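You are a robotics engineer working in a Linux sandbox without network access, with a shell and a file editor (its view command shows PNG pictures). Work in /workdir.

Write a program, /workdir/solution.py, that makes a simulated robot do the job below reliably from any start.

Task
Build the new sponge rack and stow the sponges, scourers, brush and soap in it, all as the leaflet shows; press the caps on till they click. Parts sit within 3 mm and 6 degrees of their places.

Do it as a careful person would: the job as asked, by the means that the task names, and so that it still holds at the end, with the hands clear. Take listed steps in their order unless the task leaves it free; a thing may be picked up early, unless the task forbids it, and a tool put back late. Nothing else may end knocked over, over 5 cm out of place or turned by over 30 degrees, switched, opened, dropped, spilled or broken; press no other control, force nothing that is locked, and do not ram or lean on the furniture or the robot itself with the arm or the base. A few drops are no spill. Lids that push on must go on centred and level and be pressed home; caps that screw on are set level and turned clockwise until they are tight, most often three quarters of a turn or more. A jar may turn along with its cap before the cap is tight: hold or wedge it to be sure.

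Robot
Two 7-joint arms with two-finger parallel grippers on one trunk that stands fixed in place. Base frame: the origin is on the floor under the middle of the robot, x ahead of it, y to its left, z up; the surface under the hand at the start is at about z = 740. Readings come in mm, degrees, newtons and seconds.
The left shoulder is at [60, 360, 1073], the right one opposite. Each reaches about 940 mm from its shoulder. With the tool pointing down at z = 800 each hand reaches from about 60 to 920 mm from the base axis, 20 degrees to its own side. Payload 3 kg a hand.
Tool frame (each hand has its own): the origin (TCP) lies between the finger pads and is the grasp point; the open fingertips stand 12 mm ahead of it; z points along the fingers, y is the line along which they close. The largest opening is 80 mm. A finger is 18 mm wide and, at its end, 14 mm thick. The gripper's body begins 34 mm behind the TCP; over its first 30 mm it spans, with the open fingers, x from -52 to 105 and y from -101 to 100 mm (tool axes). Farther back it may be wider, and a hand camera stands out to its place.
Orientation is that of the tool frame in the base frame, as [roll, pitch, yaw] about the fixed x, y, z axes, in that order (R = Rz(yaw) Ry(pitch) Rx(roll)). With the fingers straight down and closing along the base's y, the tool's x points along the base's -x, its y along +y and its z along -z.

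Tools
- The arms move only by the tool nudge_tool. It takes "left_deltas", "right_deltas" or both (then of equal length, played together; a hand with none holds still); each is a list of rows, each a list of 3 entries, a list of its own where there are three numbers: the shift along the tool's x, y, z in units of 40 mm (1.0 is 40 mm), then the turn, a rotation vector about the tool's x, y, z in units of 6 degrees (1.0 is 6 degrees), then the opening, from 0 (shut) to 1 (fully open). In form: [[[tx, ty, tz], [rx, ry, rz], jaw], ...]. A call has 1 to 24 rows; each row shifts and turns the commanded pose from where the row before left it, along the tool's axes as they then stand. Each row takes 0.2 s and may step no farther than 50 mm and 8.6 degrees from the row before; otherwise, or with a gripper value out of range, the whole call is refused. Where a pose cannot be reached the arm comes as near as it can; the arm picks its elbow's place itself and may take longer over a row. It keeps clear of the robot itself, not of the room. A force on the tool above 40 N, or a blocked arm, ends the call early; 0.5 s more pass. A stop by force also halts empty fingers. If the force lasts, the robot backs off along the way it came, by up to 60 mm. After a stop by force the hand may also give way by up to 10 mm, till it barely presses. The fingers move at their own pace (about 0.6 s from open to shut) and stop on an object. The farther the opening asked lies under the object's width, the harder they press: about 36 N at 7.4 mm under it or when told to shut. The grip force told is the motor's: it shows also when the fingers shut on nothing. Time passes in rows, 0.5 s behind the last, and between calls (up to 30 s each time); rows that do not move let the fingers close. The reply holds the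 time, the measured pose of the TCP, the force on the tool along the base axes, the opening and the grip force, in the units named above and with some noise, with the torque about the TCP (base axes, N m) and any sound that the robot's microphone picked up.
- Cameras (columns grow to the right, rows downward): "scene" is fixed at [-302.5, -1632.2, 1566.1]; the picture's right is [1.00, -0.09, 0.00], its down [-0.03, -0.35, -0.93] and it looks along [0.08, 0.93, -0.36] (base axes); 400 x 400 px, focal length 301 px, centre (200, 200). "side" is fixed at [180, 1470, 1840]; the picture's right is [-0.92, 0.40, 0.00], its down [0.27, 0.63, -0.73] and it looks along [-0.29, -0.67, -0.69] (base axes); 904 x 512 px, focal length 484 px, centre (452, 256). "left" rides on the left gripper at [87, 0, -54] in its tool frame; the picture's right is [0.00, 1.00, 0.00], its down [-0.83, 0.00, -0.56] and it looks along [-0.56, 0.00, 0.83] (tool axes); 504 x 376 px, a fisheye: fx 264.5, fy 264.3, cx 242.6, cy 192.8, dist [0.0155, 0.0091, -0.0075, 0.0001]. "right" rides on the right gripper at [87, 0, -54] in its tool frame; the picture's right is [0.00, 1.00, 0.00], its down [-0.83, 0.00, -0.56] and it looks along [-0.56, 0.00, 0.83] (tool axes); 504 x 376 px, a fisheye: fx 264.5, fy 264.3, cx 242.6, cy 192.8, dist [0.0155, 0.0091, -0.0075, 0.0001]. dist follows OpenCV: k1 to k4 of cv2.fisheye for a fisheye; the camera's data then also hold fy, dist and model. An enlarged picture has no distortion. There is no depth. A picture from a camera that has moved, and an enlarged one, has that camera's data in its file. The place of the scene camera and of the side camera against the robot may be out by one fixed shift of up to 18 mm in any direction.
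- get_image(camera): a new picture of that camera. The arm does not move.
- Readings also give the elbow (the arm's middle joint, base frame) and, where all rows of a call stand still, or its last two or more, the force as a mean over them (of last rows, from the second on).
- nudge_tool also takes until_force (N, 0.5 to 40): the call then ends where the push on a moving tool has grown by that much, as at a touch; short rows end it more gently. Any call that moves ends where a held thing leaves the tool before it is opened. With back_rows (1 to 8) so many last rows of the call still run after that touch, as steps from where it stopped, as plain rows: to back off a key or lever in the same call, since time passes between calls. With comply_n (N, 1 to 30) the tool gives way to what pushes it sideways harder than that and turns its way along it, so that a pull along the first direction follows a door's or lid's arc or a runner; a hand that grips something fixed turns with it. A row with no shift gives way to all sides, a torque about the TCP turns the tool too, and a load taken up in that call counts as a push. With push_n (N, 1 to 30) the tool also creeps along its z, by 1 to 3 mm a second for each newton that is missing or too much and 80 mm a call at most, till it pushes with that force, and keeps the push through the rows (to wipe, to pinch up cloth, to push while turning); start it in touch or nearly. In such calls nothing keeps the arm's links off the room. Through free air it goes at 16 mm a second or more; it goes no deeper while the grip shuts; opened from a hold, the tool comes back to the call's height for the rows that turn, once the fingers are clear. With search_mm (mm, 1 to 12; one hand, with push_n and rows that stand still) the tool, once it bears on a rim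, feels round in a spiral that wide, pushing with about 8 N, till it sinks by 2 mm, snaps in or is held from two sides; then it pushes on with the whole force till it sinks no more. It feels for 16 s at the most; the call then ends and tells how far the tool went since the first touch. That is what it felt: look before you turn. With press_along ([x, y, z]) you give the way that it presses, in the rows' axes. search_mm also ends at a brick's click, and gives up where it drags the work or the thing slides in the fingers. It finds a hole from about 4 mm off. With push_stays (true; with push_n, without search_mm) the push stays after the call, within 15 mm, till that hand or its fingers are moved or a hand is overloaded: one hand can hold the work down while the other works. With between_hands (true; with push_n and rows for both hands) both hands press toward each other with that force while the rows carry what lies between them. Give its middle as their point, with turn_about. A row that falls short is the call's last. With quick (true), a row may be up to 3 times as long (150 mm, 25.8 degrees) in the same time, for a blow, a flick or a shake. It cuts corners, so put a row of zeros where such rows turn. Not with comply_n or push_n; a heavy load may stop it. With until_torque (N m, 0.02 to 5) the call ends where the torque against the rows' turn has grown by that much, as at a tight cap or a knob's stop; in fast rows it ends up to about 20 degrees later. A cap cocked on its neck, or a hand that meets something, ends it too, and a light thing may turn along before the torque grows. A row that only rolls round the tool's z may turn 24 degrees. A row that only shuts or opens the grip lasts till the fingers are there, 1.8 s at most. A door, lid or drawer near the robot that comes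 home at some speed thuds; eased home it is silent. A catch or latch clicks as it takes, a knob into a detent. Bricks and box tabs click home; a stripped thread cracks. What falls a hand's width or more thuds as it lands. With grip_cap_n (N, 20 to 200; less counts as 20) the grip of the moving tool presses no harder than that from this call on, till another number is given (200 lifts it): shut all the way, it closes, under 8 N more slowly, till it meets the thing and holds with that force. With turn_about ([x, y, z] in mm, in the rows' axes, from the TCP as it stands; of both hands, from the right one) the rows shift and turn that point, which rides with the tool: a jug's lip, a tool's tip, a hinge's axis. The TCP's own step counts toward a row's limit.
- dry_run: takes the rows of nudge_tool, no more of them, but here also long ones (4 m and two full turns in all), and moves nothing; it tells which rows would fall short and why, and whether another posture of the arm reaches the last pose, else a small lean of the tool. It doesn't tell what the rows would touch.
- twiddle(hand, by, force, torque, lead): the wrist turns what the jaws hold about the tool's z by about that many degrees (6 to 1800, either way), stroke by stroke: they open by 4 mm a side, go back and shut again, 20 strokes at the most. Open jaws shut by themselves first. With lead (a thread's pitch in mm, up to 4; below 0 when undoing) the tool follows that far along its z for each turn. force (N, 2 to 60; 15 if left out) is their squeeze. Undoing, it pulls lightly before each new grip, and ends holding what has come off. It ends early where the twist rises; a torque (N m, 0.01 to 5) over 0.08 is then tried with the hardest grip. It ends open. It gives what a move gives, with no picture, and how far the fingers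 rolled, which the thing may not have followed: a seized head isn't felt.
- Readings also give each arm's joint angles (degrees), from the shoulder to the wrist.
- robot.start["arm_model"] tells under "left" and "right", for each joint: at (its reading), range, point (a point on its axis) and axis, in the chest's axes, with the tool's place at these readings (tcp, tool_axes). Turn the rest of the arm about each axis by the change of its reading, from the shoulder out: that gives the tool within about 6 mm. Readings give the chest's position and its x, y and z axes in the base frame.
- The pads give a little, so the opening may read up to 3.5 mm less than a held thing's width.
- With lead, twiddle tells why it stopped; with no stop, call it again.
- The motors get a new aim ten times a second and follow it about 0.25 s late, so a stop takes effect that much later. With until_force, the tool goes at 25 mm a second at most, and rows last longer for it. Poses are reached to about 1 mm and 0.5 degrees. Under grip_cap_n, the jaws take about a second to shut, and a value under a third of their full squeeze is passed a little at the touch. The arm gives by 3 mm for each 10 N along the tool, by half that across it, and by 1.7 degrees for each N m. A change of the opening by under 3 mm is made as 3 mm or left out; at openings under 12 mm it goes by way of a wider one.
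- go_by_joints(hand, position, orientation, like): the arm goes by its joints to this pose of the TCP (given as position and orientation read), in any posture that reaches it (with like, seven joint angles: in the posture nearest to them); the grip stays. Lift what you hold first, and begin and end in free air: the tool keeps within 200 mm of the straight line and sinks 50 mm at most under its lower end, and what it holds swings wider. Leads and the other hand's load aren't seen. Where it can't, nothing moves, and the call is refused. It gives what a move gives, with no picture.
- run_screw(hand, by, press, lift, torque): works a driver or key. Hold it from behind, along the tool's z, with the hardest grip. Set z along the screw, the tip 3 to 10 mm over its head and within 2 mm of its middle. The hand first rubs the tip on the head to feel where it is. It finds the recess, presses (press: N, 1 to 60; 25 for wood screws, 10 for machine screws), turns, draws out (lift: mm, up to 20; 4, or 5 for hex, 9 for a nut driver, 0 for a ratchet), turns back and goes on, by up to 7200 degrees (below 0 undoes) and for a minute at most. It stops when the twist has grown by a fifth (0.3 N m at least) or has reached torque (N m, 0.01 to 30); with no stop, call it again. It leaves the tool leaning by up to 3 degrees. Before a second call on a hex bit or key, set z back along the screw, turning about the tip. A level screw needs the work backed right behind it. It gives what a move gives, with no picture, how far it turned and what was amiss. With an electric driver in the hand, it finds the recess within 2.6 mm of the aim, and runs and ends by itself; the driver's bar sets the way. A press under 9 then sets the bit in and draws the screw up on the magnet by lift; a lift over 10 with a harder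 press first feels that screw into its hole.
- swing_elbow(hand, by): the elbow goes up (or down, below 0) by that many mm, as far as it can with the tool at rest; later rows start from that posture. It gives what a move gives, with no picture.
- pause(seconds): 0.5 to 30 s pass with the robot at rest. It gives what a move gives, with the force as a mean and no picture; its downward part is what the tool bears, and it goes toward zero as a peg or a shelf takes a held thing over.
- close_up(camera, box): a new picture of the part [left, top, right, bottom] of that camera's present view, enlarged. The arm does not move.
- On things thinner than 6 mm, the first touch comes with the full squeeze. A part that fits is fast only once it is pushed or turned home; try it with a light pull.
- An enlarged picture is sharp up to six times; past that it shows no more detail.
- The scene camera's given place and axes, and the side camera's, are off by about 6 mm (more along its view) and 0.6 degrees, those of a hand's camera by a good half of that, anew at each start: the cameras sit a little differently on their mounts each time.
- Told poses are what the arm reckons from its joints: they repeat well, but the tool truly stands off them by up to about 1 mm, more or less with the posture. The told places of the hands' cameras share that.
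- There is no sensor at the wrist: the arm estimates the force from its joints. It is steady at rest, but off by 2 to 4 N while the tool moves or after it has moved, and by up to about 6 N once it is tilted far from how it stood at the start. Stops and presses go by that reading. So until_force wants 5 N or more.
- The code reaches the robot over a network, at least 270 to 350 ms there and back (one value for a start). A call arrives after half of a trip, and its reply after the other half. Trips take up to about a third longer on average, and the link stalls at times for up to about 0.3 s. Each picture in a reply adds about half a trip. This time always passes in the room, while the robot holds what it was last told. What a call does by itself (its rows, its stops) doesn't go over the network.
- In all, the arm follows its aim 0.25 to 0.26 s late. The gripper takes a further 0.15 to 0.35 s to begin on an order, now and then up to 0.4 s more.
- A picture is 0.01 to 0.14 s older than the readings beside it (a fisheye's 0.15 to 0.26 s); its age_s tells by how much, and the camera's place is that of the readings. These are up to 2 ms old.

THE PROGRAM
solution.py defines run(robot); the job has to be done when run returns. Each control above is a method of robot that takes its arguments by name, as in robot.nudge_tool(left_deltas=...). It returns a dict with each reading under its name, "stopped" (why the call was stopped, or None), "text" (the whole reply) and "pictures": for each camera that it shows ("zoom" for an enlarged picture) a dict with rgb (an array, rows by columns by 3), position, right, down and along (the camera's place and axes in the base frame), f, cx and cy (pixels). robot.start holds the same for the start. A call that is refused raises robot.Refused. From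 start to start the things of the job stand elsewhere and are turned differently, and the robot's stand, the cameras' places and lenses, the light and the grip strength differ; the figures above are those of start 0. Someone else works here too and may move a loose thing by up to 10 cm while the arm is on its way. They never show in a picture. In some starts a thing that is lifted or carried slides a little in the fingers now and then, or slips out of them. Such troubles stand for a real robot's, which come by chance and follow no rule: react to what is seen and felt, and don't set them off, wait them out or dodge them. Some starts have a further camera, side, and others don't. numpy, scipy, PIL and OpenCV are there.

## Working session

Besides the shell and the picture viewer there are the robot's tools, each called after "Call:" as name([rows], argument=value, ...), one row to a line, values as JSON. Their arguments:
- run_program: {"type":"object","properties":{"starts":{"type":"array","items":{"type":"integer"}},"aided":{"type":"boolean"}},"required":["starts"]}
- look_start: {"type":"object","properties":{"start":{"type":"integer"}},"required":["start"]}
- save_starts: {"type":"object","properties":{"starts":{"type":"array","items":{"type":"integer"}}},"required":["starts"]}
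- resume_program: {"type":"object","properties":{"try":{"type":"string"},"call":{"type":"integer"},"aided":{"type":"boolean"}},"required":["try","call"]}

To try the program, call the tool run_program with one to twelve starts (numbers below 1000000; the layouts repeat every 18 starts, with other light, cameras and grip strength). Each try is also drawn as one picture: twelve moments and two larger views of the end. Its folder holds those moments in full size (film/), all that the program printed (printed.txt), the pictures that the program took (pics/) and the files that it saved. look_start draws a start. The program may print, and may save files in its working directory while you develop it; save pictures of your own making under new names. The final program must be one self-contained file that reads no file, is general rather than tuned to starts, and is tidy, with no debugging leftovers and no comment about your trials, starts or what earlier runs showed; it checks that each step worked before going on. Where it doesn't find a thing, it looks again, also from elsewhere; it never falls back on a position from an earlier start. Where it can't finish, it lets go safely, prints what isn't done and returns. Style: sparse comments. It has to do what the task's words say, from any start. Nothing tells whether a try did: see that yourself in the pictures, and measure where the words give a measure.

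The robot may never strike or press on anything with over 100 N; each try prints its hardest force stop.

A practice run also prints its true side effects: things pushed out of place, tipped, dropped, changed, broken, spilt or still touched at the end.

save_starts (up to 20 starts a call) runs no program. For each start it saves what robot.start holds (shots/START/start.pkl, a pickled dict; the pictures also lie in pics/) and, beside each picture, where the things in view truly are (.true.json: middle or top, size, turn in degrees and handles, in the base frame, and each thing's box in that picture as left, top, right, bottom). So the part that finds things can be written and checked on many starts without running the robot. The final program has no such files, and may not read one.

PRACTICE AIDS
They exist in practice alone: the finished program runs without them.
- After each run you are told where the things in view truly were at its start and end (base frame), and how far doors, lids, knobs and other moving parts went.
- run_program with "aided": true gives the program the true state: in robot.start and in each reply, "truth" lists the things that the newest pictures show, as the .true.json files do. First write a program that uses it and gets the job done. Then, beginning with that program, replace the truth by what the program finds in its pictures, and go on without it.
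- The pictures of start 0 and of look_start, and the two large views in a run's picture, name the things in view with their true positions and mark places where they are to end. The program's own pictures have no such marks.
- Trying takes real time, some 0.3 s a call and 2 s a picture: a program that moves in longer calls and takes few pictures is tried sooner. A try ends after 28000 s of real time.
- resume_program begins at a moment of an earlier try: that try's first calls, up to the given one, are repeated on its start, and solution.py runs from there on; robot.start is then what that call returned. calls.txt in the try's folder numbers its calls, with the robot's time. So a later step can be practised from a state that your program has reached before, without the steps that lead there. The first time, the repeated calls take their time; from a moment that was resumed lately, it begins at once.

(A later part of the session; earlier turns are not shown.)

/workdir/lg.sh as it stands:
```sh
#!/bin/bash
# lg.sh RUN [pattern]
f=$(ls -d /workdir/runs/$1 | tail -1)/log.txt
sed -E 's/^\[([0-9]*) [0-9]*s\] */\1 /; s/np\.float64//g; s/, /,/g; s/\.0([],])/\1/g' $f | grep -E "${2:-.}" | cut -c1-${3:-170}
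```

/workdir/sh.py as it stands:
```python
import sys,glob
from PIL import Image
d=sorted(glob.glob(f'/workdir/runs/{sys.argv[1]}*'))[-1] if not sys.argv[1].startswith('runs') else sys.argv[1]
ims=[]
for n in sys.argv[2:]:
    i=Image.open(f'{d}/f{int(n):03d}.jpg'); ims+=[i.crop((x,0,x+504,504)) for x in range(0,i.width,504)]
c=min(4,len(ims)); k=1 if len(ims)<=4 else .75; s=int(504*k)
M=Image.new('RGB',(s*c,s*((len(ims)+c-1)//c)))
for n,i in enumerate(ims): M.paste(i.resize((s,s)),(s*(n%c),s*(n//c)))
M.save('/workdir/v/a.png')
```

```bash
cd /workdir && cat src/f_job.py
```

```text
# ---------------------------------------------------------------- planning

LIFT, HOVER = 45.0, 35.0
NEAR = 135.0    # a thing within this distance of a grip may be in the hand's way
LEEWAYS = 1.5, 1.5, 1.7, 2.0, 2.4, 3.0, 7.5     # how far off a thing may sit, by the times it has been set down


@dataclass(eq=False)
class Slot:
    """A place in the rack: by a point on the part that bears it, or between two such parts."""
    kind: Kind
    parents: list
    x: float
    height: float           # of its underside above the base's
    depth: float = 0.0      # how far it slides into or onto its parents
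    thing: Thing = None
    tries: int = 0
    placings: int = 0
    done: bool = False
    allowance: np.ndarray = field(default_factory=lambda: np.eye(4))

    @property
    def goal(self):
        if not self.parents:
            return self.thing.pose
        first = self.parents[0]
        points = [apply(p.thing.pose, (0, 0, 0 if p.kind.period else p.kind.high[2])) for p in self.parents]
        yaw = heading(first.goal[:3, 0])
        if len(points) > 1 or first.kind.period:
            yaw += wrap(heading(points[1] - points[0] if len(points) > 1 else first.thing.pose[:3, 0]) - yaw, 180)
        halfway = (first.goal + first.thing.pose)[:3, 3] / 2    # between where the parent belongs and where it is
        x, y, _ = np.mean(points, 0) if self.depth else halfway
        return flat(x, y, halfway[2] - first.height + self.height, yaw) @ shift(self.x)


def leaflet_steps(base):
    """The leaflet's steps in order; x runs to the right as seen from the rack's teal front."""
    base = Slot(BASE, [], 0, 0, thing=base)
    pan = Slot(PAN, [base], 0, 7)
    short = [Slot(SHORT_POST, [base], x, 7, 20) for x in (-PITCH, PITCH)]
    lower = Slot(SPONGE_BASKET, short, 0, 31, 32)
    sponges = [Slot(kind, [lower], x, height) for kind, x, height in
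               ((YELLOW, -58, 34), (RED, 58, 34), (GREEN, -58, 62), (BLUE, 58, 58))]
    tall = [Slot(TALL_POST, [post], 0, 61, 18) for post in short]
    upper = Slot(BRUSH_BASKET, tall, 0, 129, 24)
    caps = [Slot(CAP, [post], 0, 159, 10) for post in tall]
    rest = [Slot(kind, [upper], x, 132) for kind, x in ((SCOURER, 87), (SCOURER, 29), (BRUSH, -29), (SOAP, -87))]
    return [[pan], short, [lower], sponges[:2], sponges[2:], tall, [upper], caps, rest]


@dataclass
class Way:
    """Which hand takes a thing, how, and where it is put down."""
    arm: Arm
    grip: np.ndarray
    width: float
    opening: float              # of the fingers as they come
    parting: float = OPEN       # and as they go
    goal: np.ndarray = None
    depth: float = 0.0
    final: bool = False


def alike(kind, pose):
    """All poses in which the thing sits as it does in this one."""
    return [pose @ turn(Z, yaw) for yaw in range(0, 360, kind.period or 15)]


def miss(kind, pose, goal):
    """How a thing misses its goal: sideways, by its highest corner, and in degrees."""
    turned = min(gap(pose, same)[1] for same in alike(kind, goal)) if kind.period else angle(pose[:3, 2], goal[:3, 2])
    high = abs(apply(pose, kind.hull) - apply(goal, kind.hull))[:, 2].max()
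    return (apply(pose, kind.middle) - apply(goal, kind.middle)) * [1, 1, 0], high, turned


def backed(tool, distance):
    """The tool drawn back as nearly upward as it can without its fingers moving sideways."""
    return shift(*distance * unit(Z - tool[:3, 1] * tool[2, 1])) @ tool


def overhead(tool):
    """The tool straight above, clear of any loose thing."""
    return raised(tool, max(0, 5 - Space(floor=TALLEST).clearance(tool, np.append(finger_boxes(OPEN), HAND, 0))))


def grips(kind, pose):
    """Ways to take the thing where it lies, as (cost, tool in its frame, width)."""
    lying = 35 < tilt(pose) < 145
    across = heading(np.cross(pose[2, :3], Z)) + 90 if 1 < tilt(pose) < 179 else 0
    backs = (0, 3, 5.5) if kind.rolls and lying else (0, 2.5, 4) if kind.soft else (0, 2.5, 5.5, 9) if kind is CAP else (0,)
    found = []
    for rank, (point, way, width) in enumerate(kind.holds):
        yaws = (way, way + 180) if way is not None else across + np.arange(0, 360, 180 if lying else 15)
        leans = range(-180, 180, 15) if kind.rolls else range(-45, 46, 15) if way is None else (0, -10, 10, -20, 20)
        for yaw, lean, back in itertools.product(yaws, leans, backs):
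            cost = 4 * rank + 0.6 * abs(lean) + back + back ** 2 / 2 + 2 * kind.soft * max(0, abs(point[0]) - 20)
            found.append((cost, tool_down(point, yaw, lean), 3 + back, width))
    if kind is CAP and lying:
        for yaw, flip, back in itertools.product(range(0, 360, 15), (90, -90), (6, 9.5, 13, 15)):
            found.append((70 + 2 * back, flat(*kind.middle, across + yaw) @ turn(X, flip), back, kind.high[2]))
    for cost, grip, back, width in found:
        tool = pose @ grip @ shift(z=-back)
        slant = angle(tool[:3, 2], -Z)
        if slant < 50 and abs(tool[2, 1]) < 0.5:
            corner = 9 * abs(tool[2, 0]) + (back - 12) * (1 + tool[2, 2])    # how much deeper a slanted fingertip reaches
            yield cost + 0.4 * slant + 60 * abs(tool[2, 1]), inverse(pose) @ raised(tool, corner * lying), width


def remembered(method):
    """Keeps a method's answers for a pose and whatever else it is given."""
    def recall(self, pose, *rest):
        key = method, pose.round(1).tobytes(), *rest
        if key not in self.memory:
            self.memory[key] = method(self, pose, *rest)
        return self.memory[key]
    return recall


class Planner:
    """Finds a hand, a grip and a route for a thing; daring adds to all clearances."""

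    def __init__(self, scene, thing, favourite, space=None, daring=0.0):
        self.scene, self.thing, self.kind = scene, thing, thing.kind
        self.favourite, self.daring = favourite, daring
        self.space = space or scene.space(thing)
        self.itself = Space([thing.kind.cloud], floor=-np.inf)
        self.memory = {}

    @remembered
    def room(self, tool, opening):
        """The clearance of the tool at a thing and on its way there; the hand's counts less than the fingers'."""
        least = self.space.FAR
        for pose in tool, backed(tool, 12), backed(tool, 30):
            if least > -self.daring:
                least = min(least, self.space.clearance(pose, finger_boxes(opening)), self.space.clearance(pose, HAND) - 3)
        return least + self.daring

    @remembered
    def posture(self, tool, arm):
        joints = arm.posture(tool)
        return joints if joints is not None and self.space.spares(arm, joints) else None

    def passes(self, pose, grip, opening):
        """Whether fingers that far open come and go without catching on the thing itself."""
        return all(self.itself.clearance(inverse(pose) @ backed(pose @ grip, distance), finger_boxes(opening)) > 0.5
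                   for distance in (0, 12, 24))

    @remembered
    def opening(self, grip, width, pose):
        """The best opening to come with, as (what its tightness costs, opening), or None."""
        pose = np.reshape(pose, (4, 4))
        if self.itself.clearance(grip, HAND) > 1:
            rooms = [(min(self.room(pose @ grip, width + spare), spare / 2), spare) for spare in (8, 13, 4, 20, 28)]
            for room, spare in sorted(rooms, key=lambda option: -round(min(option[0], 10), 1)):
                if room > 0.5 and self.passes(pose, grip, width + 0.75 * spare):
                    return 5 * max(0, 6 - room), min(width + spare, OPEN)

    def picks(self, pose, limit=lambda: np.inf):
        """Ways to take the thing from that pose, with their costs, as long as these stay under the limit."""
        options = []
        for (cost, grip, width), arm in itertools.product(grips(self.kind, pose), self.scene.arms):
            tool = pose @ grip
            way = tool[:3, 3] - arm.shoulder
            cost += abs(wrap(heading(tool[:3, 1]) - 90 - heading(way))) / 10 + max(0, norm(way[:2]) - 650) / 10 + 3 * arm.crowding(tool)
            cost += sum(8 + 14 * (gap(tool, old)[1] < 20) for other, old in self.thing.attempts if other is arm)
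            failures = sum(norm((tool - old)[:3, 3]) < 8 and abs(tool[:3, 1] @ old[:3, 1]) > 0.94
                           and angle(tool[:3, 2], old[:3, 2]) < 25 for _, old in self.thing.attempts)
            if failures < 2 or self.daring > 0:
                options.append((cost + 25 * failures + 30 * (arm is not self.favourite), arm, grip, width))
        for cost, arm, grip, width in sorted(options, key=lambda option: option[0]):
            opening = cost < limit() and self.opening(grip, width, tuple(pose.flat))
            if opening and cost + opening[0] < limit() and all(self.posture(tool, arm) is not None for tool in (pose @ grip, overhead(pose @ grip))):
                yield cost + opening[0], Way(arm, grip, width, opening[1])

    def can_pick(self):
        return any(self.picks(self.thing.pose))

    def way(self, goals, depth=0.0, pose=None):
        """The best way to one of the goals, from where the thing is or from that pose."""
        pose = self.thing.pose if pose is None else pose
        least, best = np.inf, None
        for cost, way in self.picks(pose, lambda: least - 3):
            way.depth = depth
            for extra, goal, parting in sorted(self.endings(way, pose, goals), key=lambda ending: ending[0]):
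                if cost + extra < least - 3 and self.carries(way, pose @ way.grip, goal @ way.grip):
                    least, best, way.goal, way.parting = cost + extra, way, goal, parting
        return best

    def endings(self, way, pose, goals):
        """The goals at which the fingers can let go, as (cost, goal, opening)."""
        parting = next((way.width + spare for spare in (6, 14, 30) if self.passes(goals[0], way.grip, way.width + 0.8 * spare)), None)
        for goal in goals if parting else ():
            room = self.room(goal @ way.grip, parting)
            if room > 0.3:
                yield gap(pose, goal)[1] / 10 + 6 * max(0, 4 - room), goal, parting

    def carries(self, way, start, end, joints=None):
        arm, lifted, above = way.arm, raised(start, LIFT), raised(end, way.depth + HOVER)
        if self.posture(end, arm) is None:
            return False
        joints = self.space.trace(arm, self.posture(start, arm) if joints is None else joints, between(start, lifted, 30))
        route = joints is not None and self.space.route(arm, lifted, joints, above, way.width, (self.kind, way.grip))
        return bool(route) and self.space.trace(arm, route[1], between(above, end, 30)) is not None

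    def spots(self, near, shun=()):
        """Roomy places on the mats, handy ones first."""
        reach = norm(self.kind.hull[:, :2]).max() + 4
        grids = [apply(pose, box(*(np.arange(-h, h, 10) for h in half - reach - 15), (0,)).reshape(-1, 3)) for pose, half in self.scene.mats]
        spots, points = np.vstack([np.zeros((0, 3)), *grids]), self.space.points
        room = cKDTree(points[points[:, 2] > MAT + 2, :2]).query(spots[:, :2])[0] - reach
        chosen = []
        for k in np.argsort(norm(spots - near) / 5 - np.minimum(room, 90)):
            apart = all(norm((spots[k] - other)[:2]) > NEAR + self.kind.size + 5 for other in shun)
            if room[k] > 8 and apart and all(norm(spots[k] - other) > 60 for other in chosen):
                chosen.append(spots[k])
        return chosen[:6]

    def rests(self, spots):
        """Ways to put the thing down at the spots, upright if possible; an upturned one is tipped to fall on its side."""
        kind, poses = self.kind, []
        for degrees in (110, 120) if tilt(self.thing.pose) > 135 else (0, 90) if kind.rolls else (0,):
            yaws = range(0, 360 if degrees else kind.period or 1, 45)
            poses += [flat(*spot, yaw) @ kind.tipped(degrees) for spot in spots for yaw in yaws]
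        return filter(None, (self.way(alike(kind, pose)) for pose in poses))

    def aside(self, *shun):
        """A way to a place on a mat that is away from these points."""
        return next(self.rests(self.spots(self.thing.centre, shun)), None)

    def lanes(self):
        """Short, clear ways over the worktop for the thing, as (a frame at its rear end that points ahead, its last pose)."""
        pose, hull = self.thing.pose, self.thing.outline()
        ground = cv2.convexHull(np.float32(np.vstack([*self.scene.fixed, self.scene.base.outline()])[:, :2]))
        lying = self.kind.rolls and 35 < tilt(pose) < 145
        yaws = heading(pose[:3, 2 if lying else 0]) + np.arange(0, 360, 180 if lying else 90 if self.kind.period else 30)
        for distance, yaw in itertools.product((40, 60, 80), yaws):
            lane = flat(*self.thing.centre[:2], hull[:, 2].min(), yaw)
            low, high = (bound(apply(inverse(lane), hull), 0) for bound in (np.min, np.max))
            goal = shift(*distance * lane[:3, 0]) @ pose
            if (self.space.clearance(lane, np.column_stack([low * [0, 1, 0] + 6 * Z, high + distance * X])[None]) > -1
                    and cv2.pointPolygonTest(ground, goal[:2, 3].tolist(), False) > 0):
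                yield lane @ shift(low[0]), goal

    def shove(self, goals, depth):
        """A way to slide a low thing with the shut fingertips, to where it can be taken better."""
        pose, stuck = self.thing.pose, not self.can_pick()
        for lane, goal in self.lanes() if np.ptp(self.thing.outline()[:, 2]) < 45 else ():
            if not (any(self.picks(goal)) if stuck else self.way(goals, depth, goal)):
                continue
            for (back, yaw), height, arm in itertools.product(((13, 0), (13, 180), (18, 90), (18, -90)), (17, 25), self.scene.arms):
                grip = inverse(pose) @ lane @ tool_down((-back, 0, height), yaw)
                path = between(pose @ grip, goal @ grip, 10) + [pose @ grip, overhead(pose @ grip)]
                if all(self.room(tool, 0) > 1.5 and self.posture(tool, arm) is not None for tool in path):
                    return Way(arm, grip, 0, 0, goal=goal)

    def detour(self, goals, depth):
        """A way to a place on a mat from where the thing can be taken better."""
        pose = self.thing.pose
        for way in self.rests(self.spots((pose + goals[0])[:3, 3] / 2)) if self.can_pick() else ():
            if tilt(pose) > 135 or self.way(goals, depth, way.goal):
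                return way
```

```bash
cd /workdir && cat src/e_scene.py
```

```text
# ---------------------------------------------------------------- what lies where

@dataclass(eq=False)
class Thing:
    kind: Kind
    pose: np.ndarray = None
    placed: bool = False
    attempts: list = field(default_factory=list)    # the ways in which a hand has reached for it

    @property
    def centre(self):
        return apply(self.pose, self.kind.middle)

    def holds(self, point):
        local = apply(inverse(self.pose), point)
        return (local > self.kind.low - [0, 0, 12]).all() and (local < self.kind.high).all()

    def outline(self, margin=0.0):
        kind = self.kind
        return apply(self.pose, kind.hull + margin * unit(kind.hull - kind.middle))


class Scene:
    """Knows where the things are, and moves the hands' cameras to find out."""

    def __init__(self, robot):
        self.left, self.right = self.arms = Arm(robot, 'left'), Arm(robot, 'right')
        self.base, self.leaflet = Thing(BASE), Thing(LEAFLET)
        self.stock = [Thing(kind) for kind in STOCK]
        self.mats, self.fixed = [], []
        self.active = self.left

    def known(self, *but):
        return [t for t in (self.base, self.leaflet, *self.stock) if t.pose is not None and t not in but]

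    def loose(self):
        return [t for t in self.stock if t.pose is not None and not t.placed]

    def space(self, *but, floor=TABLE):
        return Space([apply(t.pose, t.kind.cloud) for t in self.known(*but)] + self.fixed, floor)

    def travel(self, arm, goal, space=None, load=None):
        """An empty hand stays above all loose things, wherever they may be by now."""
        space = space or self.space(floor=TALLEST)
        route = space.route(arm, arm.aim, arm.joints, goal, arm.width, load)
        if not route and not load:
            self.rearrange(arm, goal)
            route = space.route(arm, arm.aim, arm.joints, goal, arm.width)
        if not route:
            raise Trouble(f'no clear way for the {arm.side} arm')
        arm.go(*route[0])

    def rearrange(self, arm, goal):
        """Takes the empty hand high above everything, and by its joints to above the goal."""
        route = self.space(floor=TALLEST).route(arm, arm.aim, None, arm.aloft(arm.aim), arm.width)
        if route and arm.follow(route[0]) and arm.pose[2, 3] > HIGH - 20:
            high = arm.aloft(goal)
            arm.rejoin(high if arm.posture(high) is not None else tool_down(high[:3, 3]))

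    def unwind(self, arm):
        """The elbow wanders as the arm works, and is brought back when it has gone far."""
        usual = arm.posture(arm.aim)
        if usual is not None and abs(usual - arm.joints).max() > 50:
            self.rearrange(arm, arm.aim)

    def park(self, arm):
        goal = tool_down((340, arm.sign * 600, HIGH), arm.sign * 40)
        if gap(arm.aim, goal)[0] > 10:
            self.unwind(arm)
            self.travel(arm, goal)

    def other(self, arm):
        return self.left if arm is self.right else self.right

    def use(self, arm):
        """One arm works at a time, the other waits at its side."""
        self.park(self.other(arm))
        self.active = arm
        self.unwind(arm)

    def viewpoint(self, arm, points, before=(), but=(), distance=None, steepness=62, facing=None):
        """Takes the camera to where it sees the points well, from another side than the views before."""
        self.use(arm)
        space, others = self.space(floor=TALLEST), self.space(*but).points
        centre = (points.min(0) + points.max(0)) / 2
        size = norm(points - centre).max()
        distance = distance or 150 + 1.25 * size
        probes = points[np.linspace(0, len(points) - 1, 24).astype(int)]
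        others = others[(norm(others - centre) < distance) & (others[:, 2] > max(points[:, 2].min(), MAT) + 2)]
        options = []
        for yaw, lean, above, further in itertools.product(range(-180, 180, 30), (0, -12, -24, 15), (8, 20), (1, 1.2, 1.4, 1.7)):
            tool = tool_down((0, 0, 0), yaw, lean)
            sight = (tool @ CAMERA @ turn(X, above))[:3, 2]
            tool[:3, 3] = centre - sight * distance * further - (tool @ CAMERA)[:3, 3]
            local = apply(inverse(tool @ CAMERA), probes)
            down = np.degrees(np.arctan2(local[:, 1], local[:, 2]))
            far, twisted = gap(arm.aim, tool)
            cost = far / 25 + twisted / 8 + abs(90 - angle(sight, -Z) - steepness) + 50 * (further - 1)
            cost += 100 * np.mean((down < -37) | (down > 17)) + (0 if facing is None else abs(wrap(yaw - facing)))
            cost += sum(2.5 * max(0, 38 - angle(sight, centre - view.eye)) for view in before) + 10 * arm.crowding(tool)
            options.append((cost + 150 * covered(probes, apply(tool, CAMERA[:3, 3]), others), tool))
        for _, tool in sorted(options, key=lambda option: option[0]):
            if space.room(tool, arm.width) > 14 and arm.posture(tool) is not None:
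                route = space.route(arm, arm.aim, arm.joints, tool, arm.width)
                if route:
                    arm.go(*route[0])
                    return
        raise Trouble(f'the {arm.side} camera finds no place to look from')

    def nearest(self, point):
        """The arm that is handier for the point, the working one if it will do."""
        return min(self.arms, key=lambda arm: norm(point - arm.shoulder) - 150 * (arm is self.active))

    def overview(self, x, y, steepness=90, facing=None, arm=None, sharp=True):
        square = box((-200, 0, 200), (-200, 0, 200), (0,)) + [x, y, MAT]
        arm = arm or self.nearest(square.mean(0))
        self.viewpoint(arm, square, (), self.known(), 460, steepness, facing)
        return arm.look(square, 50, sharp=sharp)

    def survey(self, aside=0):
        """Wide views of the whole worktop, from above and aslant."""
        views = []
        for arm, ys in (self.right, (-330, -150, 30)), (self.left, (690, 510, 330, 150)):
            for y in ys:
                views.append(self.overview(490 + aside, y, 90, aside, arm))
            for y in ys[-1] + arm.sign * np.array([40, 260]):
                views.append(self.overview(660 - aside, y, 58, aside, arm))
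        return views

    def calibrate(self, arm, sights, spread, reach):
        """Finds how the camera sits on the hand. The first six numbers move it about the pads."""
        start, pads = arm.mount.copy(), shift(*inverse(CAMERA)[:3, 3])

        def change(v):
            return about(pads, varied(np.eye(4), v[:6]))

        def as_seen(view, pose):
            return lambda v: about(view.told, inverse(change(v))) @ pose(v)

        v, share = adjust([(shape, view, as_seen(view, pose), slack) for shape, view, pose, slack in sights],
                          spread, reach, 0.4, 10)
        arm.mount[:] = change(v) @ start
        return v, share

    def calibrate_near(self, arm):
        """By the hand's own pads; against another background if they do not stand out."""
        found = []
        for x, y in (520, 400), (420, 250), (600, 150):
            self.viewpoint(arm, box((-50, 50), (-50, 50), (0,)) + [x, arm.sign * y, MAT], distance=460, steepness=90, facing=0)
            sights, arm.mount[:] = [], np.eye(4)
            for opening in 24, OPEN:
                arm.grip(opening)
                shape = pads_shape(arm.width)
                view = arm.look(apply(arm.pose, shape.points), 18, hide_fingers=False)
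                sights.append((shape, view, lambda v, tool=view.told @ inverse(CAMERA): tool, 0.08))
            for guess in box((0, -6, 6), (0, -7, 7), (0, -9, 9)):
                arm.mount[:] = shift(*guess)
                share = self.calibrate(arm, sights, [4, 4, 6, 0.3, 0.3, 0.3], 6.0)[1]
                found.append((share - 0.002 * norm(guess), arm.mount.copy()))
            share, arm.mount[:] = max(found, key=lambda option: option[0])
            if share > 0.55:
                return

    def calibrate_far(self, arm):
        base, views = self.base.pose, []
        for x, half, distance in (0, 150, None), (0, 150, None), (-105, 45, 200), (105, 45, 200):
            points = apply(base, box((x - half, x + half), (-55, 55), (7, 27)))
            self.viewpoint(arm, points, views, [self.base], distance)
            views.append(arm.look(points, 15))
        sights = [(BASE.shape, view, lambda v: varied(base, v[6:]), 0.7) for view in views]
        v, _ = self.calibrate(arm, sights, [0, 0, 0, 0.6, 0.6, 0.2, 6, 6, 1, 0, 0, 1.5], 6.0)
        self.base.pose = varied(base, v[6:])

    def take_stock(self):
        for thing in self.known():
            thing.pose = None
        for arm in self.arms:
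            self.calibrate_near(arm)
        views = self.survey()
        for thing in self.base, self.leaflet:
            region = WORKTOP if thing is self.base else self.base.centre[:2] + [[60, -150], [260, 150]]
            lies = [flat(0, 0, TABLE, yaw) for yaw in range(-123, -56, 3)]
            found = self.candidates(thing, views, region, lies)
            if not found:
                views += self.survey(-60)
                found = self.candidates(thing, views, region, lies)
            if not found:
                raise Trouble(f'the {thing.kind.name} is not to be found')
            thing.pose = found[0]
        for arm in self.right, self.left:
            self.calibrate_far(arm)
        for thing in self.stock:
            self.find(thing, views)
        for thing in self.stock:
            if thing.pose is None:
                self.search(thing)
        self.sort_baskets()
        self.map_ground(views)

    def sort_baskets(self):
        """Of the two baskets, the brush basket is the one with three dividers."""
        lower, upper = (next(t for t in self.stock if t.kind is kind) for kind in (SPONGE_BASKET, BRUSH_BASKET))
        dividers = BRUSH_BASKET.shape.only(slice(-4, None))
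        views = {t: self.locate(t) for t in (lower, upper)}
        shares = [fit(dividers, t.pose, views[t], t.pose, [0.3] * 3 + [0.1] * 3, 1.5, 0.5, 0.3)[1] for t in views]
        if shares[0] > shares[1]:
            lower.pose, upper.pose = upper.pose, lower.pose

    def map_ground(self, views):
        """Finds the mats, which are bluer than the table, and the collars that the posts stand in."""
        cells = grid(WORKTOP, MAT)
        total, count = np.zeros((2, *cells.shape[:2]))
        for arm in self.arms:
            plans = []
            for view in (v.without(t.outline(3) for t in self.known()) for v in views if v.mount is arm.mount):
                pixels = view.project(cells)
                r, _, b = np.float32(sample(cv2.blur(view.rgb, (3, 3)), pixels)).transpose(2, 0, 1)
                warmth = contrast(r, b)
                plans.append(np.where(view.shows(pixels) & (abs(warmth) < 0.25), warmth, np.nan))
            between_both = np.nanpercentile(plans, (12, 70)).mean()
            total += np.nansum(np.array(plans) < between_both, 0)
            count += np.isfinite(plans).sum(0)
        patches, _ = ndimage.label(ndimage.binary_opening(total > 0.5 * count, iterations=2))
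        standing = np.array([t.centre[:2] for t in self.stock if t.outline()[:, 2].min() > MAT - 3])
        floor = np.union1d(patches[[2, -3]], patches[:, [2, -3]])
        for k in np.setdiff1d(np.flatnonzero(np.bincount(patches.ravel())[1:] > 1500) + 1, floor):
            middle, sides, yaw = cv2.minAreaRect(np.float32(cells[patches == k][:, :2]))
            pose, half = flat(*middle, MAT, yaw), np.array(sides) / 2
            if (abs(apply(inverse(pose), np.pad(standing, ((0, 0), (0, 1))))[:, :2]) < half).all(1).any():
                self.mats.append((pose, half))
                self.fixed.append(apply(pose, box(*(np.linspace(-h, h, int(h / 2.5)) for h in half + 4), (0,))))
        for thing in self.stock:
            if thing.kind in POSTS and tilt(thing.pose) < 20:
                self.fixed.append(apply(thing.pose, ring(12.5, 12, 24)))

    def candidates(self, thing, views, region, lies, bare=()):
        """Poses that the views speak for, best first. Other things are left out of the views, but for the bare ones."""
        kind = thing.kind
        hidden = self.known(thing, *bare)
        views = [view.without(t.outline(4) for t in hidden) for view in views]
        loose = [8, 8, 1, 0, 0, 3] if kind in (BASE, LEAFLET) else [8, 8, 5] + [kind.turn_for(12)] * 3
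        found = []
        for guess, score in scan(kind.sketch, lies, views, region, 7):
            near = [view.cropped(apply(guess, kind.hull), 30) for view in views]
            pose, share = fit(kind.shape, guess, near, shift(*apply(guess, kind.middle)), loose, 9, max(kind.rough, 0.9), 1.0)
            found.append((share * np.sqrt(score), share, pose))
        poses, taken = [], [t.centre for t in self.known(thing)]
        for _, share, pose in sorted(found, key=lambda option: -option[0]):
            centre = apply(pose, kind.middle)
            apart = all(norm(centre - other) > 10 for other in taken) and not any(t.holds(centre) for t in hidden)
            if apart and share > 0.45 * kind.good:
                poses.append(pose)
                taken.append(centre)
        return poses

    def find(self, thing, views, region=WORKTOP, anywhere=False):
        """Tries the likeliest places in the views from close by. Gives the close views of the one that holds."""
        kind = thing.kind
        bare = [t for t in self.known(thing) if t.kind in (BASE, PAN, SPONGE_BASKET, BRUSH_BASKET)] if anywhere else []
        levels = [TABLE + 7] + [t.pose[2, 3] + 3 for t in bare if t.placed and t.kind.airy]
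        fallen = [False, True] if kind.rolls or (anywhere and kind.falls) else [False]
        for ways in [fallen] if kind in (CAP, SOAP) else [[way] for way in fallen]:
            lies = [lie for level in levels for way in ways for lie in kind.lies(level, way)]
            for pose in self.candidates(thing, views, region, lies, bare)[:3]:
                thing.pose = pose
                with suppress(Trouble):
                    close = self.measure(thing)
                    if close:
                        return close
        thing.pose = None

    def search(self, thing):
        """Looks for a thing round where it last was, then all over the worktop, then from elsewhere."""
        last = None if thing.pose is None else thing.centre
        thing.pose, thing.placed = None, False
        for aside in None, 0, -60, 60:
            if aside is not None:
                views, region = self.survey(aside), WORKTOP
            elif last is not None:
                views, region = [self.overview(*last[:2], steepness) for steepness in (90, 60)], last[:2] + [[-170], [170]]
            else:
                continue
            close = self.find(thing, views, region) or self.find(thing, views, region, anywhere=True)
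            if close:
                return close
        raise Trouble(f'the {thing.kind.name} is not to be found')

    def glance(self, *places):
        """Makes sure that the loose things round these places have not been moved."""
        doubtful = []
        near = [t for t in self.loose() if min(norm((t.centre - place)[:2]) for place in places) < 200 + t.kind.size]
        while near:
            centres = np.array([t.centre for t in near if norm(t.centre - near[0].centre) < 340])
            view = self.overview(*(centres.min(0) + centres.max(0))[:2] / 2, sharp=False)
            for thing in [t for t in near if t is near[0] or view.shows(view.project(t.outline())).all()]:
                near.remove(thing)
                kind, seen = thing.kind, self.unblocked(thing, [view.cropped(thing.outline(), 20)])
                if fit(kind.shape, thing.pose, seen, shift(*thing.centre), [2, 2, 1, 0, 0, 1], 4, 1.5, 1.0)[1] < 0.6 * kind.good:
                    doubtful.append(thing)
        for thing in doubtful:
            self.locate(thing)

    def unblocked(self, thing, views):
        """The views without what solid things in front of this one cover."""
        solid = [t for t in self.known(thing, self.base, self.leaflet) if not t.kind.airy and norm(t.centre - thing.centre) < 250]
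        return [view.without(t.outline(1) for t in solid if t.centre[2] > thing.centre[2] + 2
                             or norm(t.centre - view.eye) < norm(thing.centre - view.eye) - thing.kind.size) for view in views]

    def refine(self, thing, views, reach=7.0, doubt=False):
        """The thing's pose as the views show it, and how well it fits."""
        kind, views = thing.kind, self.unblocked(thing, views)

        def best(guesses, near, leaning):
            spread = [near] * 3 + [kind.turn_for(near) * leaning] * 2 + [kind.turn_for(near)]
            return max((fit(kind.shape, guess, views, shift(*apply(guess, kind.middle)), spread, near, kind.rough)
                        for guess in guesses), key=lambda found: found[1])

        def hops(pose):
            return [pose] + [pose @ shift(*way) for way in ring(1.8, 0, 4)[:4] if kind in (PAN, SPONGE_BASKET, BRUSH_BASKET)]

        def levelled(pose):
            change = turn(unit(np.cross(Z, pose[:3, 2])), 90 * round(tilt(pose) / 90) - tilt(pose))
            return about(shift(*apply(pose, kind.middle)), change) @ pose

        near = min(4 * kind.rough, reach)
        doubts = [about(shift(*thing.centre), change) @ thing.pose for change in kind.doubts(thing.pose) if doubt]
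        pose, _ = best([thing.pose] + doubts, reach, True)
        pose, share = best([thing.pose] + hops(pose), near, True)
        askew = gap(pose, levelled(pose))[1] / (5 if kind is CAP else np.degrees(kind.rough / kind.size))
        if askew < 16:
            level = best([levelled(thing.pose)] + hops(levelled(pose)), near, False)
            if level[1] > (0.7 if askew < 2 else 0.9 if askew < 8 else 1) * share:
                return level
        return pose, share

    def inspect(self, thing, arm=None):
        """Two close views of the thing, from different sides."""
        arm = arm or self.nearest(thing.centre)
        points, views = thing.outline(), []
        for _ in range(2):
            try:
                self.viewpoint(arm, points, views, [thing])
            except Trouble:
                arm = self.other(arm)
                self.viewpoint(arm, points, views, [thing])
            views.append(arm.look(points, 12))
        return views

    def measure(self, thing, arm=None):
        """Fixes the thing's pose from close by. Gives the views, or None if it is not there."""
        for _ in range(3):
            views, before = self.inspect(thing, arm), thing.centre
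            pose, share = self.refine(thing, views, doubt=not thing.placed)
            if share < thing.kind.good * (0.8 if thing.placed else 1):
                return None
            thing.pose = pose
            if norm(thing.centre - before) < 12:
                return views

    def locate(self, thing, arm=None):
        return (thing.pose is not None and self.measure(thing, arm)) or self.search(thing)


def covered(probes, eye, cloud):
    """The share of the probes that the cloud hides from the eye."""
    rays, reach = unit(probes - eye), norm(probes - eye)
    along = (cloud - eye) @ rays.T
    aside = ((cloud - eye) ** 2).sum(1)[:, None] - along ** 2
    return np.mean(np.minimum(((aside < 9) & (along < reach - 6)).sum(0), 3)) / 3
```

```bash
cd /workdir && cat src/c_parts.py src/z_run.py; ./lg.sh 024_start40 . 220 | awk '$1>=995 && $1<=1064'
```

```text
# ---------------------------------------------------------------- the parts (origin: middle of the underside)

def ring(radius, z, n=48):
    t = np.linspace(0, 2 * np.pi, n + 1)
    return np.column_stack([radius * np.cos(t), radius * np.sin(t), np.full(n + 1, float(z))])


def lathe(*profile):
    return np.vstack([ring(r, z) for r, z in profile])


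def oblong(a, b, corner, z):
    """A closed line round a rectangle of half sides a and b."""
    arcs = ring(corner, z, 24)
    sides = ((1, 1), (-1, 1), (-1, -1), (1, -1))
    line = np.vstack([arcs[6 * k:6 * k + 7] + [i * (a - corner), j * (b - corner), 0] for k, (i, j) in enumerate(sides)])
    return np.vstack([line, line[:1]])


def box(xs, ys, zs):
    return np.array(list(itertools.product(xs, ys, zs)), float)


@dataclass(eq=False)
class Kind:
    name: str
    shape: Shape
    period: int = 180           # degrees of turn after which it looks the same; 0 if it is round
    holds: tuple = ()           # (point between the pads, the hand's heading or None for any, width)
    soft: bool = False          # it gives in the grip
    rolls: bool = False         # it may lie on its side
    falls: bool = False         # after a fall it may lie on its side
    ball: bool = False          # its outline does not tell how it is turned
    airy: bool = False          # one can see through it
    good: float = 0.3           # the share of its edges that agree where it truly is
    rough: float = 0.5          # how well its outline is known
    sketch: Shape = None        # as much of its shape as it takes to search for it

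    def __post_init__(self):
        self.low, self.high = self.shape.points.min(0), self.shape.points.max(0)
        self.middle = np.array([0, 0, self.high[2] / 2])
        self.size = norm(self.shape.points - self.middle).max()
        self.cloud = self.shape.cloud(max(4, self.size / 35))
        self.sketch = self.sketch or self.shape
        self.hull = self.shape.points[ConvexHull(self.shape.points).vertices]

    def turn_for(self, distance):
        """The turn, in degrees, that moves its outline about that far."""
        return 0 if self.ball else min(np.degrees(distance / self.size), 20)

    def lies(self, level, fallen=False):
        """The ways it can rest at that level, upright or on its side."""
        step = min(np.degrees(8 / self.size), 30)
        if not fallen:
            return [flat(0, 0, level, yaw) for yaw in np.arange(0, self.period or 1, 30 if self.rolls else step)]
        return [flat(0, 0, level, yaw) @ self.tipped(90) for yaw in np.arange(0, 180 if self.period == 180 else 360, step)]

    def tipped(self, degrees):
        pose = turn(X, degrees) @ shift(*-self.middle)
        return raised(pose, -apply(pose, self.hull)[:, 2].min())

    def doubts(self, pose):
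        """Turns about its middle that a rough look may have missed."""
        axis = pose[:3, 2]
        if self is SOAP:
            return [turn(axis, degrees) for degrees in range(20, 360, 20)]
        if self is CAP:
            return [swing(axis, way) for way in box(*[(-1, 0, 1)] * 3) if way.any()]
        if self.rolls:
            return [turn(way, degrees) for way in (X, Y) for degrees in (-20, 20)]
        return []


def base_shape():
    def rib(x, y, a, b):
        return np.vstack([oblong(a, b, 0.8, 7), oblong(a, b, 0.8, 12.2), oblong(a - 0.7, b - 0.7, 0.3, 13)]) + [x, y, 0]

    shape = Shape().rim(oblong(150, 55, 0.3, 7), Z).body(box((-40, 40), (-55, -49.5), (7, 13.7)), 'teal')
    shape.body(rib(114, 0, 1.7, 30), 'dark').body(rib(-114, 0, 1.7, 30), 'dark')
    for i in (1, -1):
        shape.body(rib(i * 80, 45.8, 20, 1.7), 'dark').body(rib(i * 80, -45.8, 20, 1.7), 'dark')
        shape.body(lathe((12.5, 7), (12.5, 27)) + i * PITCH * X, None)
        for radius, z in (12.5, 27), (10.3, 27), (8.5, 25.2):
            shape.rim(ring(radius, z) + i * PITCH * X, Z)
    return shape.add('wire', box((-150, 150), (-55, 55), (6, 7)), None)


def leaflet_shape(height, rows):
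    lean = shift(z=6.5) @ turn(X, 60)
    shape = Shape().rim(apply(lean, [(-210, height, 0), (-210, 0, 0), (210, 0, 0), (210, height, 0)]))
    for x in np.linspace(-201, 201, 5):
        shape.wire(*apply(lean, [(x, 3, 0), (x, 3 + 88.3 * rows, 0)]), 0.6, 'dark')
    for y in 3 + 88.3 * np.arange(rows + 1):
        shape.wire(*apply(lean, [(-201, y, 0), (201, y, 0)]), 0.6, 'dark')
    board = apply(lean, box((-211, 211), (0, 300), (-6, 0)))
    return shape.add('wire', board, None).add('wire', box((-211, 211), (0, 190), (0, 4)), None)


def pan_shape():
    shape = Shape().rim(oblong(110.4, 42.2, 8.6, 16), Z).rim(oblong(108.4, 40.2, 6.6, 16), Z)
    return shape.rim(oblong(109.5, 41.3, 8, 8), cue=None).rim(oblong(108.5, 40.2, 7, 0), cue=None)


def post_shape(shoulder, top):
    shape = Shape().body(lathe((7.3, 0), (8, 0.7), (8, shoulder - 0.5), (7.5, shoulder)))
    return shape.body(lathe((5, shoulder), (5, top - 1.5), (3.5, top))).rim(ring(3.5, top), Z).rim(ring(7.7, shoulder), Z)


def basket(name, dividers):
    shape = Shape().add('wire', box((-112, 112), (-44, 44), (2, 3)), None)
    for i in (1, -1):
        shape.body(lathe((9.5, 16), (9.5, 30)) + i * PITCH * X).rim(ring(5.5, 30) + i * PITCH * X, Z)
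    for z, i in itertools.product((28.5, 16.5, 1.6), (1, -1)):
        shape.wire((-112, i * 46.1, z), (112, i * 46.1, z), 1.35).wire((i * 116, -42, z), (i * 116, 42, z), 1.35)
    for x, z in itertools.product(dividers, (16.5, 28.5)):
        shape.wire((x, -43, z), (x, 43, z), 1.2)
    sketch = Shape().body(box((-116, 116), (-46, 46), (2, 28)), 'mesh')
    return Kind(f'{name} basket', shape, 180, [((0, 0, 22.5), 90, 2.4)], airy=True, good=0.4, sketch=sketch)


def sponge(colour, height):
    layers = (41.6, 24.8, 0), (43.6, 26.8, 2), (43.6, 26.8, height - 8), (42.8, 25.9, height)
    shape = Shape().body(np.vstack([oblong(a, b, 5, z) for a, b, z in layers]), colour)
    holds = [((x, 0, height - 6), 0, 53) for x in (0, -10, 10, -20, 20, -29, 29, -38, 38)]
    return Kind(f'{colour} sponge', shape, 180, holds, soft=True, falls=True, good=0.55, rough=0.9)


def cap_shape():
    body = lathe((10.1, 0), (10.6, 0.5), (10.6, 16.8), (9.9, 18.8), (8.1, 19.7))
    return Shape().body(body, 'teal').rim(ring(5, 0), -Z).add('wire', body)


def soap_shape():
    shape = Shape().body(lathe((19, 0), (21.1, 2), (21.1, 62), (19, 67), (12.7, 74.7)))
    shape.body(lathe((10.7, 74.7), (10.7, 84.1)), 'teal').body(lathe((8.5, 94.5), (8.5, 99.8), (6.5, 102.8)), 'teal')
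    return shape.body(Shape().wire((0, -5, 98.4), (0, -19.5, 97.4), 2.7).points, 'teal')


def brush_shape():
    shape = Shape().body(lathe((21, 22.3), (21, 28.2), (18, 31)), 'wood')
    shape.body(lathe((11.5, 31), (13, 52), (9, 56)), 'wood').rim(ring(9, 56), Z)
    return shape.body(lathe((20, 0), (18, 22)), None)


def scourer_shape():
    t = np.radians(np.arange(-90, 91, 15))
    return Shape().body(lathe(*zip(7 + 16.8 * np.cos(t), 15.8 + 18.4 * np.sin(t))), 'grain')


PITCH = 134.0
BASE = Kind('base', base_shape(), 360, sketch=base_shape().only(slice(4)))
LEAFLET = Kind('leaflet', leaflet_shape(298, 3), 360, rough=1.5, sketch=leaflet_shape(95, 1).only(slice(-2)))
PAN = Kind('drip pan', pan_shape(), 180,
           [((x, y, z), 0, 2) for z in (14, 17) for x in (0, -22, 22, -44, 44) for y in (41, -41)],
           good=0.5, sketch=Shape().rim(oblong(110.4, 42.2, 8.6, 16), cue='light'))
SHORT_POST = Kind('short post', post_shape(40, 72), 0, [((0, 0, 39), None, 16)], rolls=True, good=0.5)
TALL_POST = Kind('tall post', post_shape(84, 108), 0, [((0, 0, 76), None, 16)], rolls=True, good=0.5)
POSTS = SHORT_POST, TALL_POST
SPONGE_BASKET, BRUSH_BASKET = basket('sponge', [0]), basket('brush', [0, -58, 58])
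YELLOW, GREEN, RED, BLUE = sponge('yellow', 28), sponge('green', 28), sponge('red', 24), sponge('blue', 22)
CAP = Kind('cap', cap_shape(), 0, [((0, 0, 11), None, 21)], rolls=True, good=0.5, rough=0.35,
           sketch=cap_shape().only(slice(2)))
SOAP = Kind('soap', soap_shape(), 360, [((0, 0, 85), None, 21), ((0, 0, 50), None, 42)], rolls=True, good=0.45,
            sketch=soap_shape().only(slice(1, None)))
BRUSH = Kind('brush', brush_shape(), 0, [((0, 0, 48.5), None, 25)], rolls=True, good=0.45)
SCOURER = Kind('scourer', scourer_shape(), 0, [((0, 0, 20), None, 44)], soft=True, ball=True, good=0.5, rough=1.5)
STOCK = [SPONGE_BASKET, BRUSH_BASKET, YELLOW, GREEN, RED, BLUE, BRUSH, SOAP, CAP, CAP, SCOURER, SCOURER,
         PAN, TALL_POST, TALL_POST, SHORT_POST, SHORT_POST]



def run(robot):
    job = Job(robot)
    for stage in job.finish, job.leave:
        try:
            stage()
        except Exception as reason:
            print(f'Cannot go on: {reason}')
    job.report()
997 refine cap [330.1,-93.4,750.6,-104.1,90] 0.94 [-0,-1.1,1.3] f269
997 refine cap [330.1,-92.7,749.4,-104.4,90] 0.82 [-0,0.8,-1.2] f270
1000 fit cap 0.94 [-0.4,-1,0] [-0,-0,0] f271
1005 picked width 20.7 25.1
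1006 TRUE pot brush in tool [36.2,91.3,77.2] est [-5.3,0.1,14.6] 89.0 0
1006 grip SLID cap [0.84] best 0.84 [0.2,-0.2,-3.2] [-0.3,-0.9,-0] f272
1009 TRUE tall post in tool [65.1,0.2,82.4] est [-5.3,0.1,14.6] -87.0 0
1009 grip cap [0.68] best 0.68 [0.1,0.1,-0.1] [-0.1,-0.2,0.1] f273
1012 right in row 6 (right hand): the force on the tool changed by as much as was a  [559.2,233.2,924.4] [2.3,-1.9,-0.8] 20.7
1013 release [ 1.6 -1.2  7.4] width 20.7 thing [569.7,225.6,900.9,135.6,0.5]
1014 right  {'heard': 'thud'} [558.4,234.5,917.1] [1.9,-1.8,-0.9] 26.9
1017 == advance cap 1
1021 refine cap [569.1,223.9,901.3,134.7,0] 0.16 [-0.5,-1.7,0.4] f274
1021 SEARCH cap
1038 cand cap [] 0s
1038 cand cap [[537.5,219.9,746.5,0.1,2.9],[566.1,73.6,757.4,-30.4,90.1],[546.4,218.6,785.6,119.4,87.7]] 1s
1042 refine cap [538.4,219.9,766,106.3,180] 0.62 [0.5,0.3,-0.2] f275
1042 MISS cap [-31.8,-4.4] 170.5 180.0
1044 fit cap 0.64 [-0,0.3,-0] [0,-0,0] f276
1044 NO plan 155s
1048 refine tall post [569.9,224.3,799.9,1.3,0] 0.61 [-0.3,-0,1.3] f277
1052 refine cap [538.4,219.8,766.4,106.4,180] 0.65 [-0,-0.1,0.4] f278
1052 NO plan 154s
1052 TROUBLE in advance no hand can bring the cap to its place
1052 == advance cap 2
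1055 fit cap 0.64 [-0.1,0.2,-0] [0,-0,0] f279
1055 NO plan 148s
1059 refine tall post [569.9,224.3,799.5,1.2,0] 0.62 [0,0,-0.4] f280
1063 refine cap [538.5,219.9,766.5,106.6,180] 0.64 [0,0.2,0.1] f281
1063 NO plan 111s
1063 TROUBLE in advance no hand can bring the cap to its place
1063 == advance cap 3
```

```bash
cd /workdir && ./lg.sh 024_start40 'cap' 200 | awk '$1<=1017' | head -60; grep -n -i cap runs/024_start40/*.txt | grep -v log.txt | grep -v printed | head; sed -n '1008,1016p' runs/024_start40/calls.txt | cut -c1-260; python sh.py 024_start40 271 272 273
```

```text
138 cand cap [[372.8,-354,743.3,-2,0.8],[317.3,-90.6,742.2,-2.9,12.7]] 7s
144 refine cap [375.2,-354.9,738.1,-1.1,10.5] 0.82 [0.6,-0.7,-5.4] f8
144 cand cap [[317.3,-90.6,742.2,-2.9,12.7]] 6s
148 refine cap [330.2,-93.3,749.1,-104.1,90] 0.72 [1.3,0.3,-2.7] f9
193 STOCK [('base',[572.8,90.3,738.4,-88.9,0]),('leaflet',[688,108.1,738.8,-90.1,0]),('sponge basket',[496,354.8,750.5,3.2,0]),('brush basket',[513.9,541.2,750.6,-1.3,0]),('yellow sponge',[449.5,-149.
359 fit cap 0.53 [-0.7,0.9,0.1] [0,-0,-0] f77
451 fit cap 0.74 [-0.4,0.8,0] [0,-0,0] f107
499 fit cap 0.85 [-0.3,0.6,-0] [0,-0,0] f121
549 fit cap 0.74 [-0.2,0.2,-0] [0,-0,-0] f140
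574 fit cap 0.74 [-0.2,0.3,-0] [0,0,-0] f152
635 fit cap 0.67 [-0.4,-0.7,0.1] [0,0,0] f170
880 fit cap 0.65 [0.4,0,-0.1] [0,0,0] f242
971 == advance cap 0
976 fit cap 0.66 [-0.3,1.1,0] [0,0,0] f266
976 plan cap right  slant 45->45 yaw -194->-39 grip [11,1,17] open 34 27 goal [570.2,224.2,897.9,135.9,0] 1.5s
990 refine cap [330.1,-92.5,749.3,-104.9,90] 0.81 [-0,0.9,0.2] f268
990 plan cap right  slant 45->45 yaw -195->-39 grip [11,1,17] open 34 27 goal [570.2,224.3,897.1,135.9,0] 1.6s
997 refine cap [330.1,-93.4,750.6,-104.1,90] 0.94 [-0,-1.1,1.3] f269
997 refine cap [330.1,-92.7,749.4,-104.4,90] 0.82 [-0,0.8,-1.2] f270
1000 fit cap 0.94 [-0.4,-1,0] [-0,-0,0] f271
1006 grip SLID cap [0.84] best 0.84 [0.2,-0.2,-3.2] [-0.3,-0.9,-0] f272
1009 grip cap [0.68] best 0.68 [0.1,0.1,-0.1] [-0.1,-0.2,0.1] f273
1017 == advance cap 1
1008 2417.4 s nudge_tool
1009 2417.7 s close_up
1010 2419.0 s nudge_tool
1011 2421.0 s nudge_tool
1012 2423.1 s nudge_tool
1013 2425.2 s nudge_tool
1014 2427.5 s nudge_tool
1015 2429.2 s nudge_tool
1016 2430.4 s nudge_tool
```

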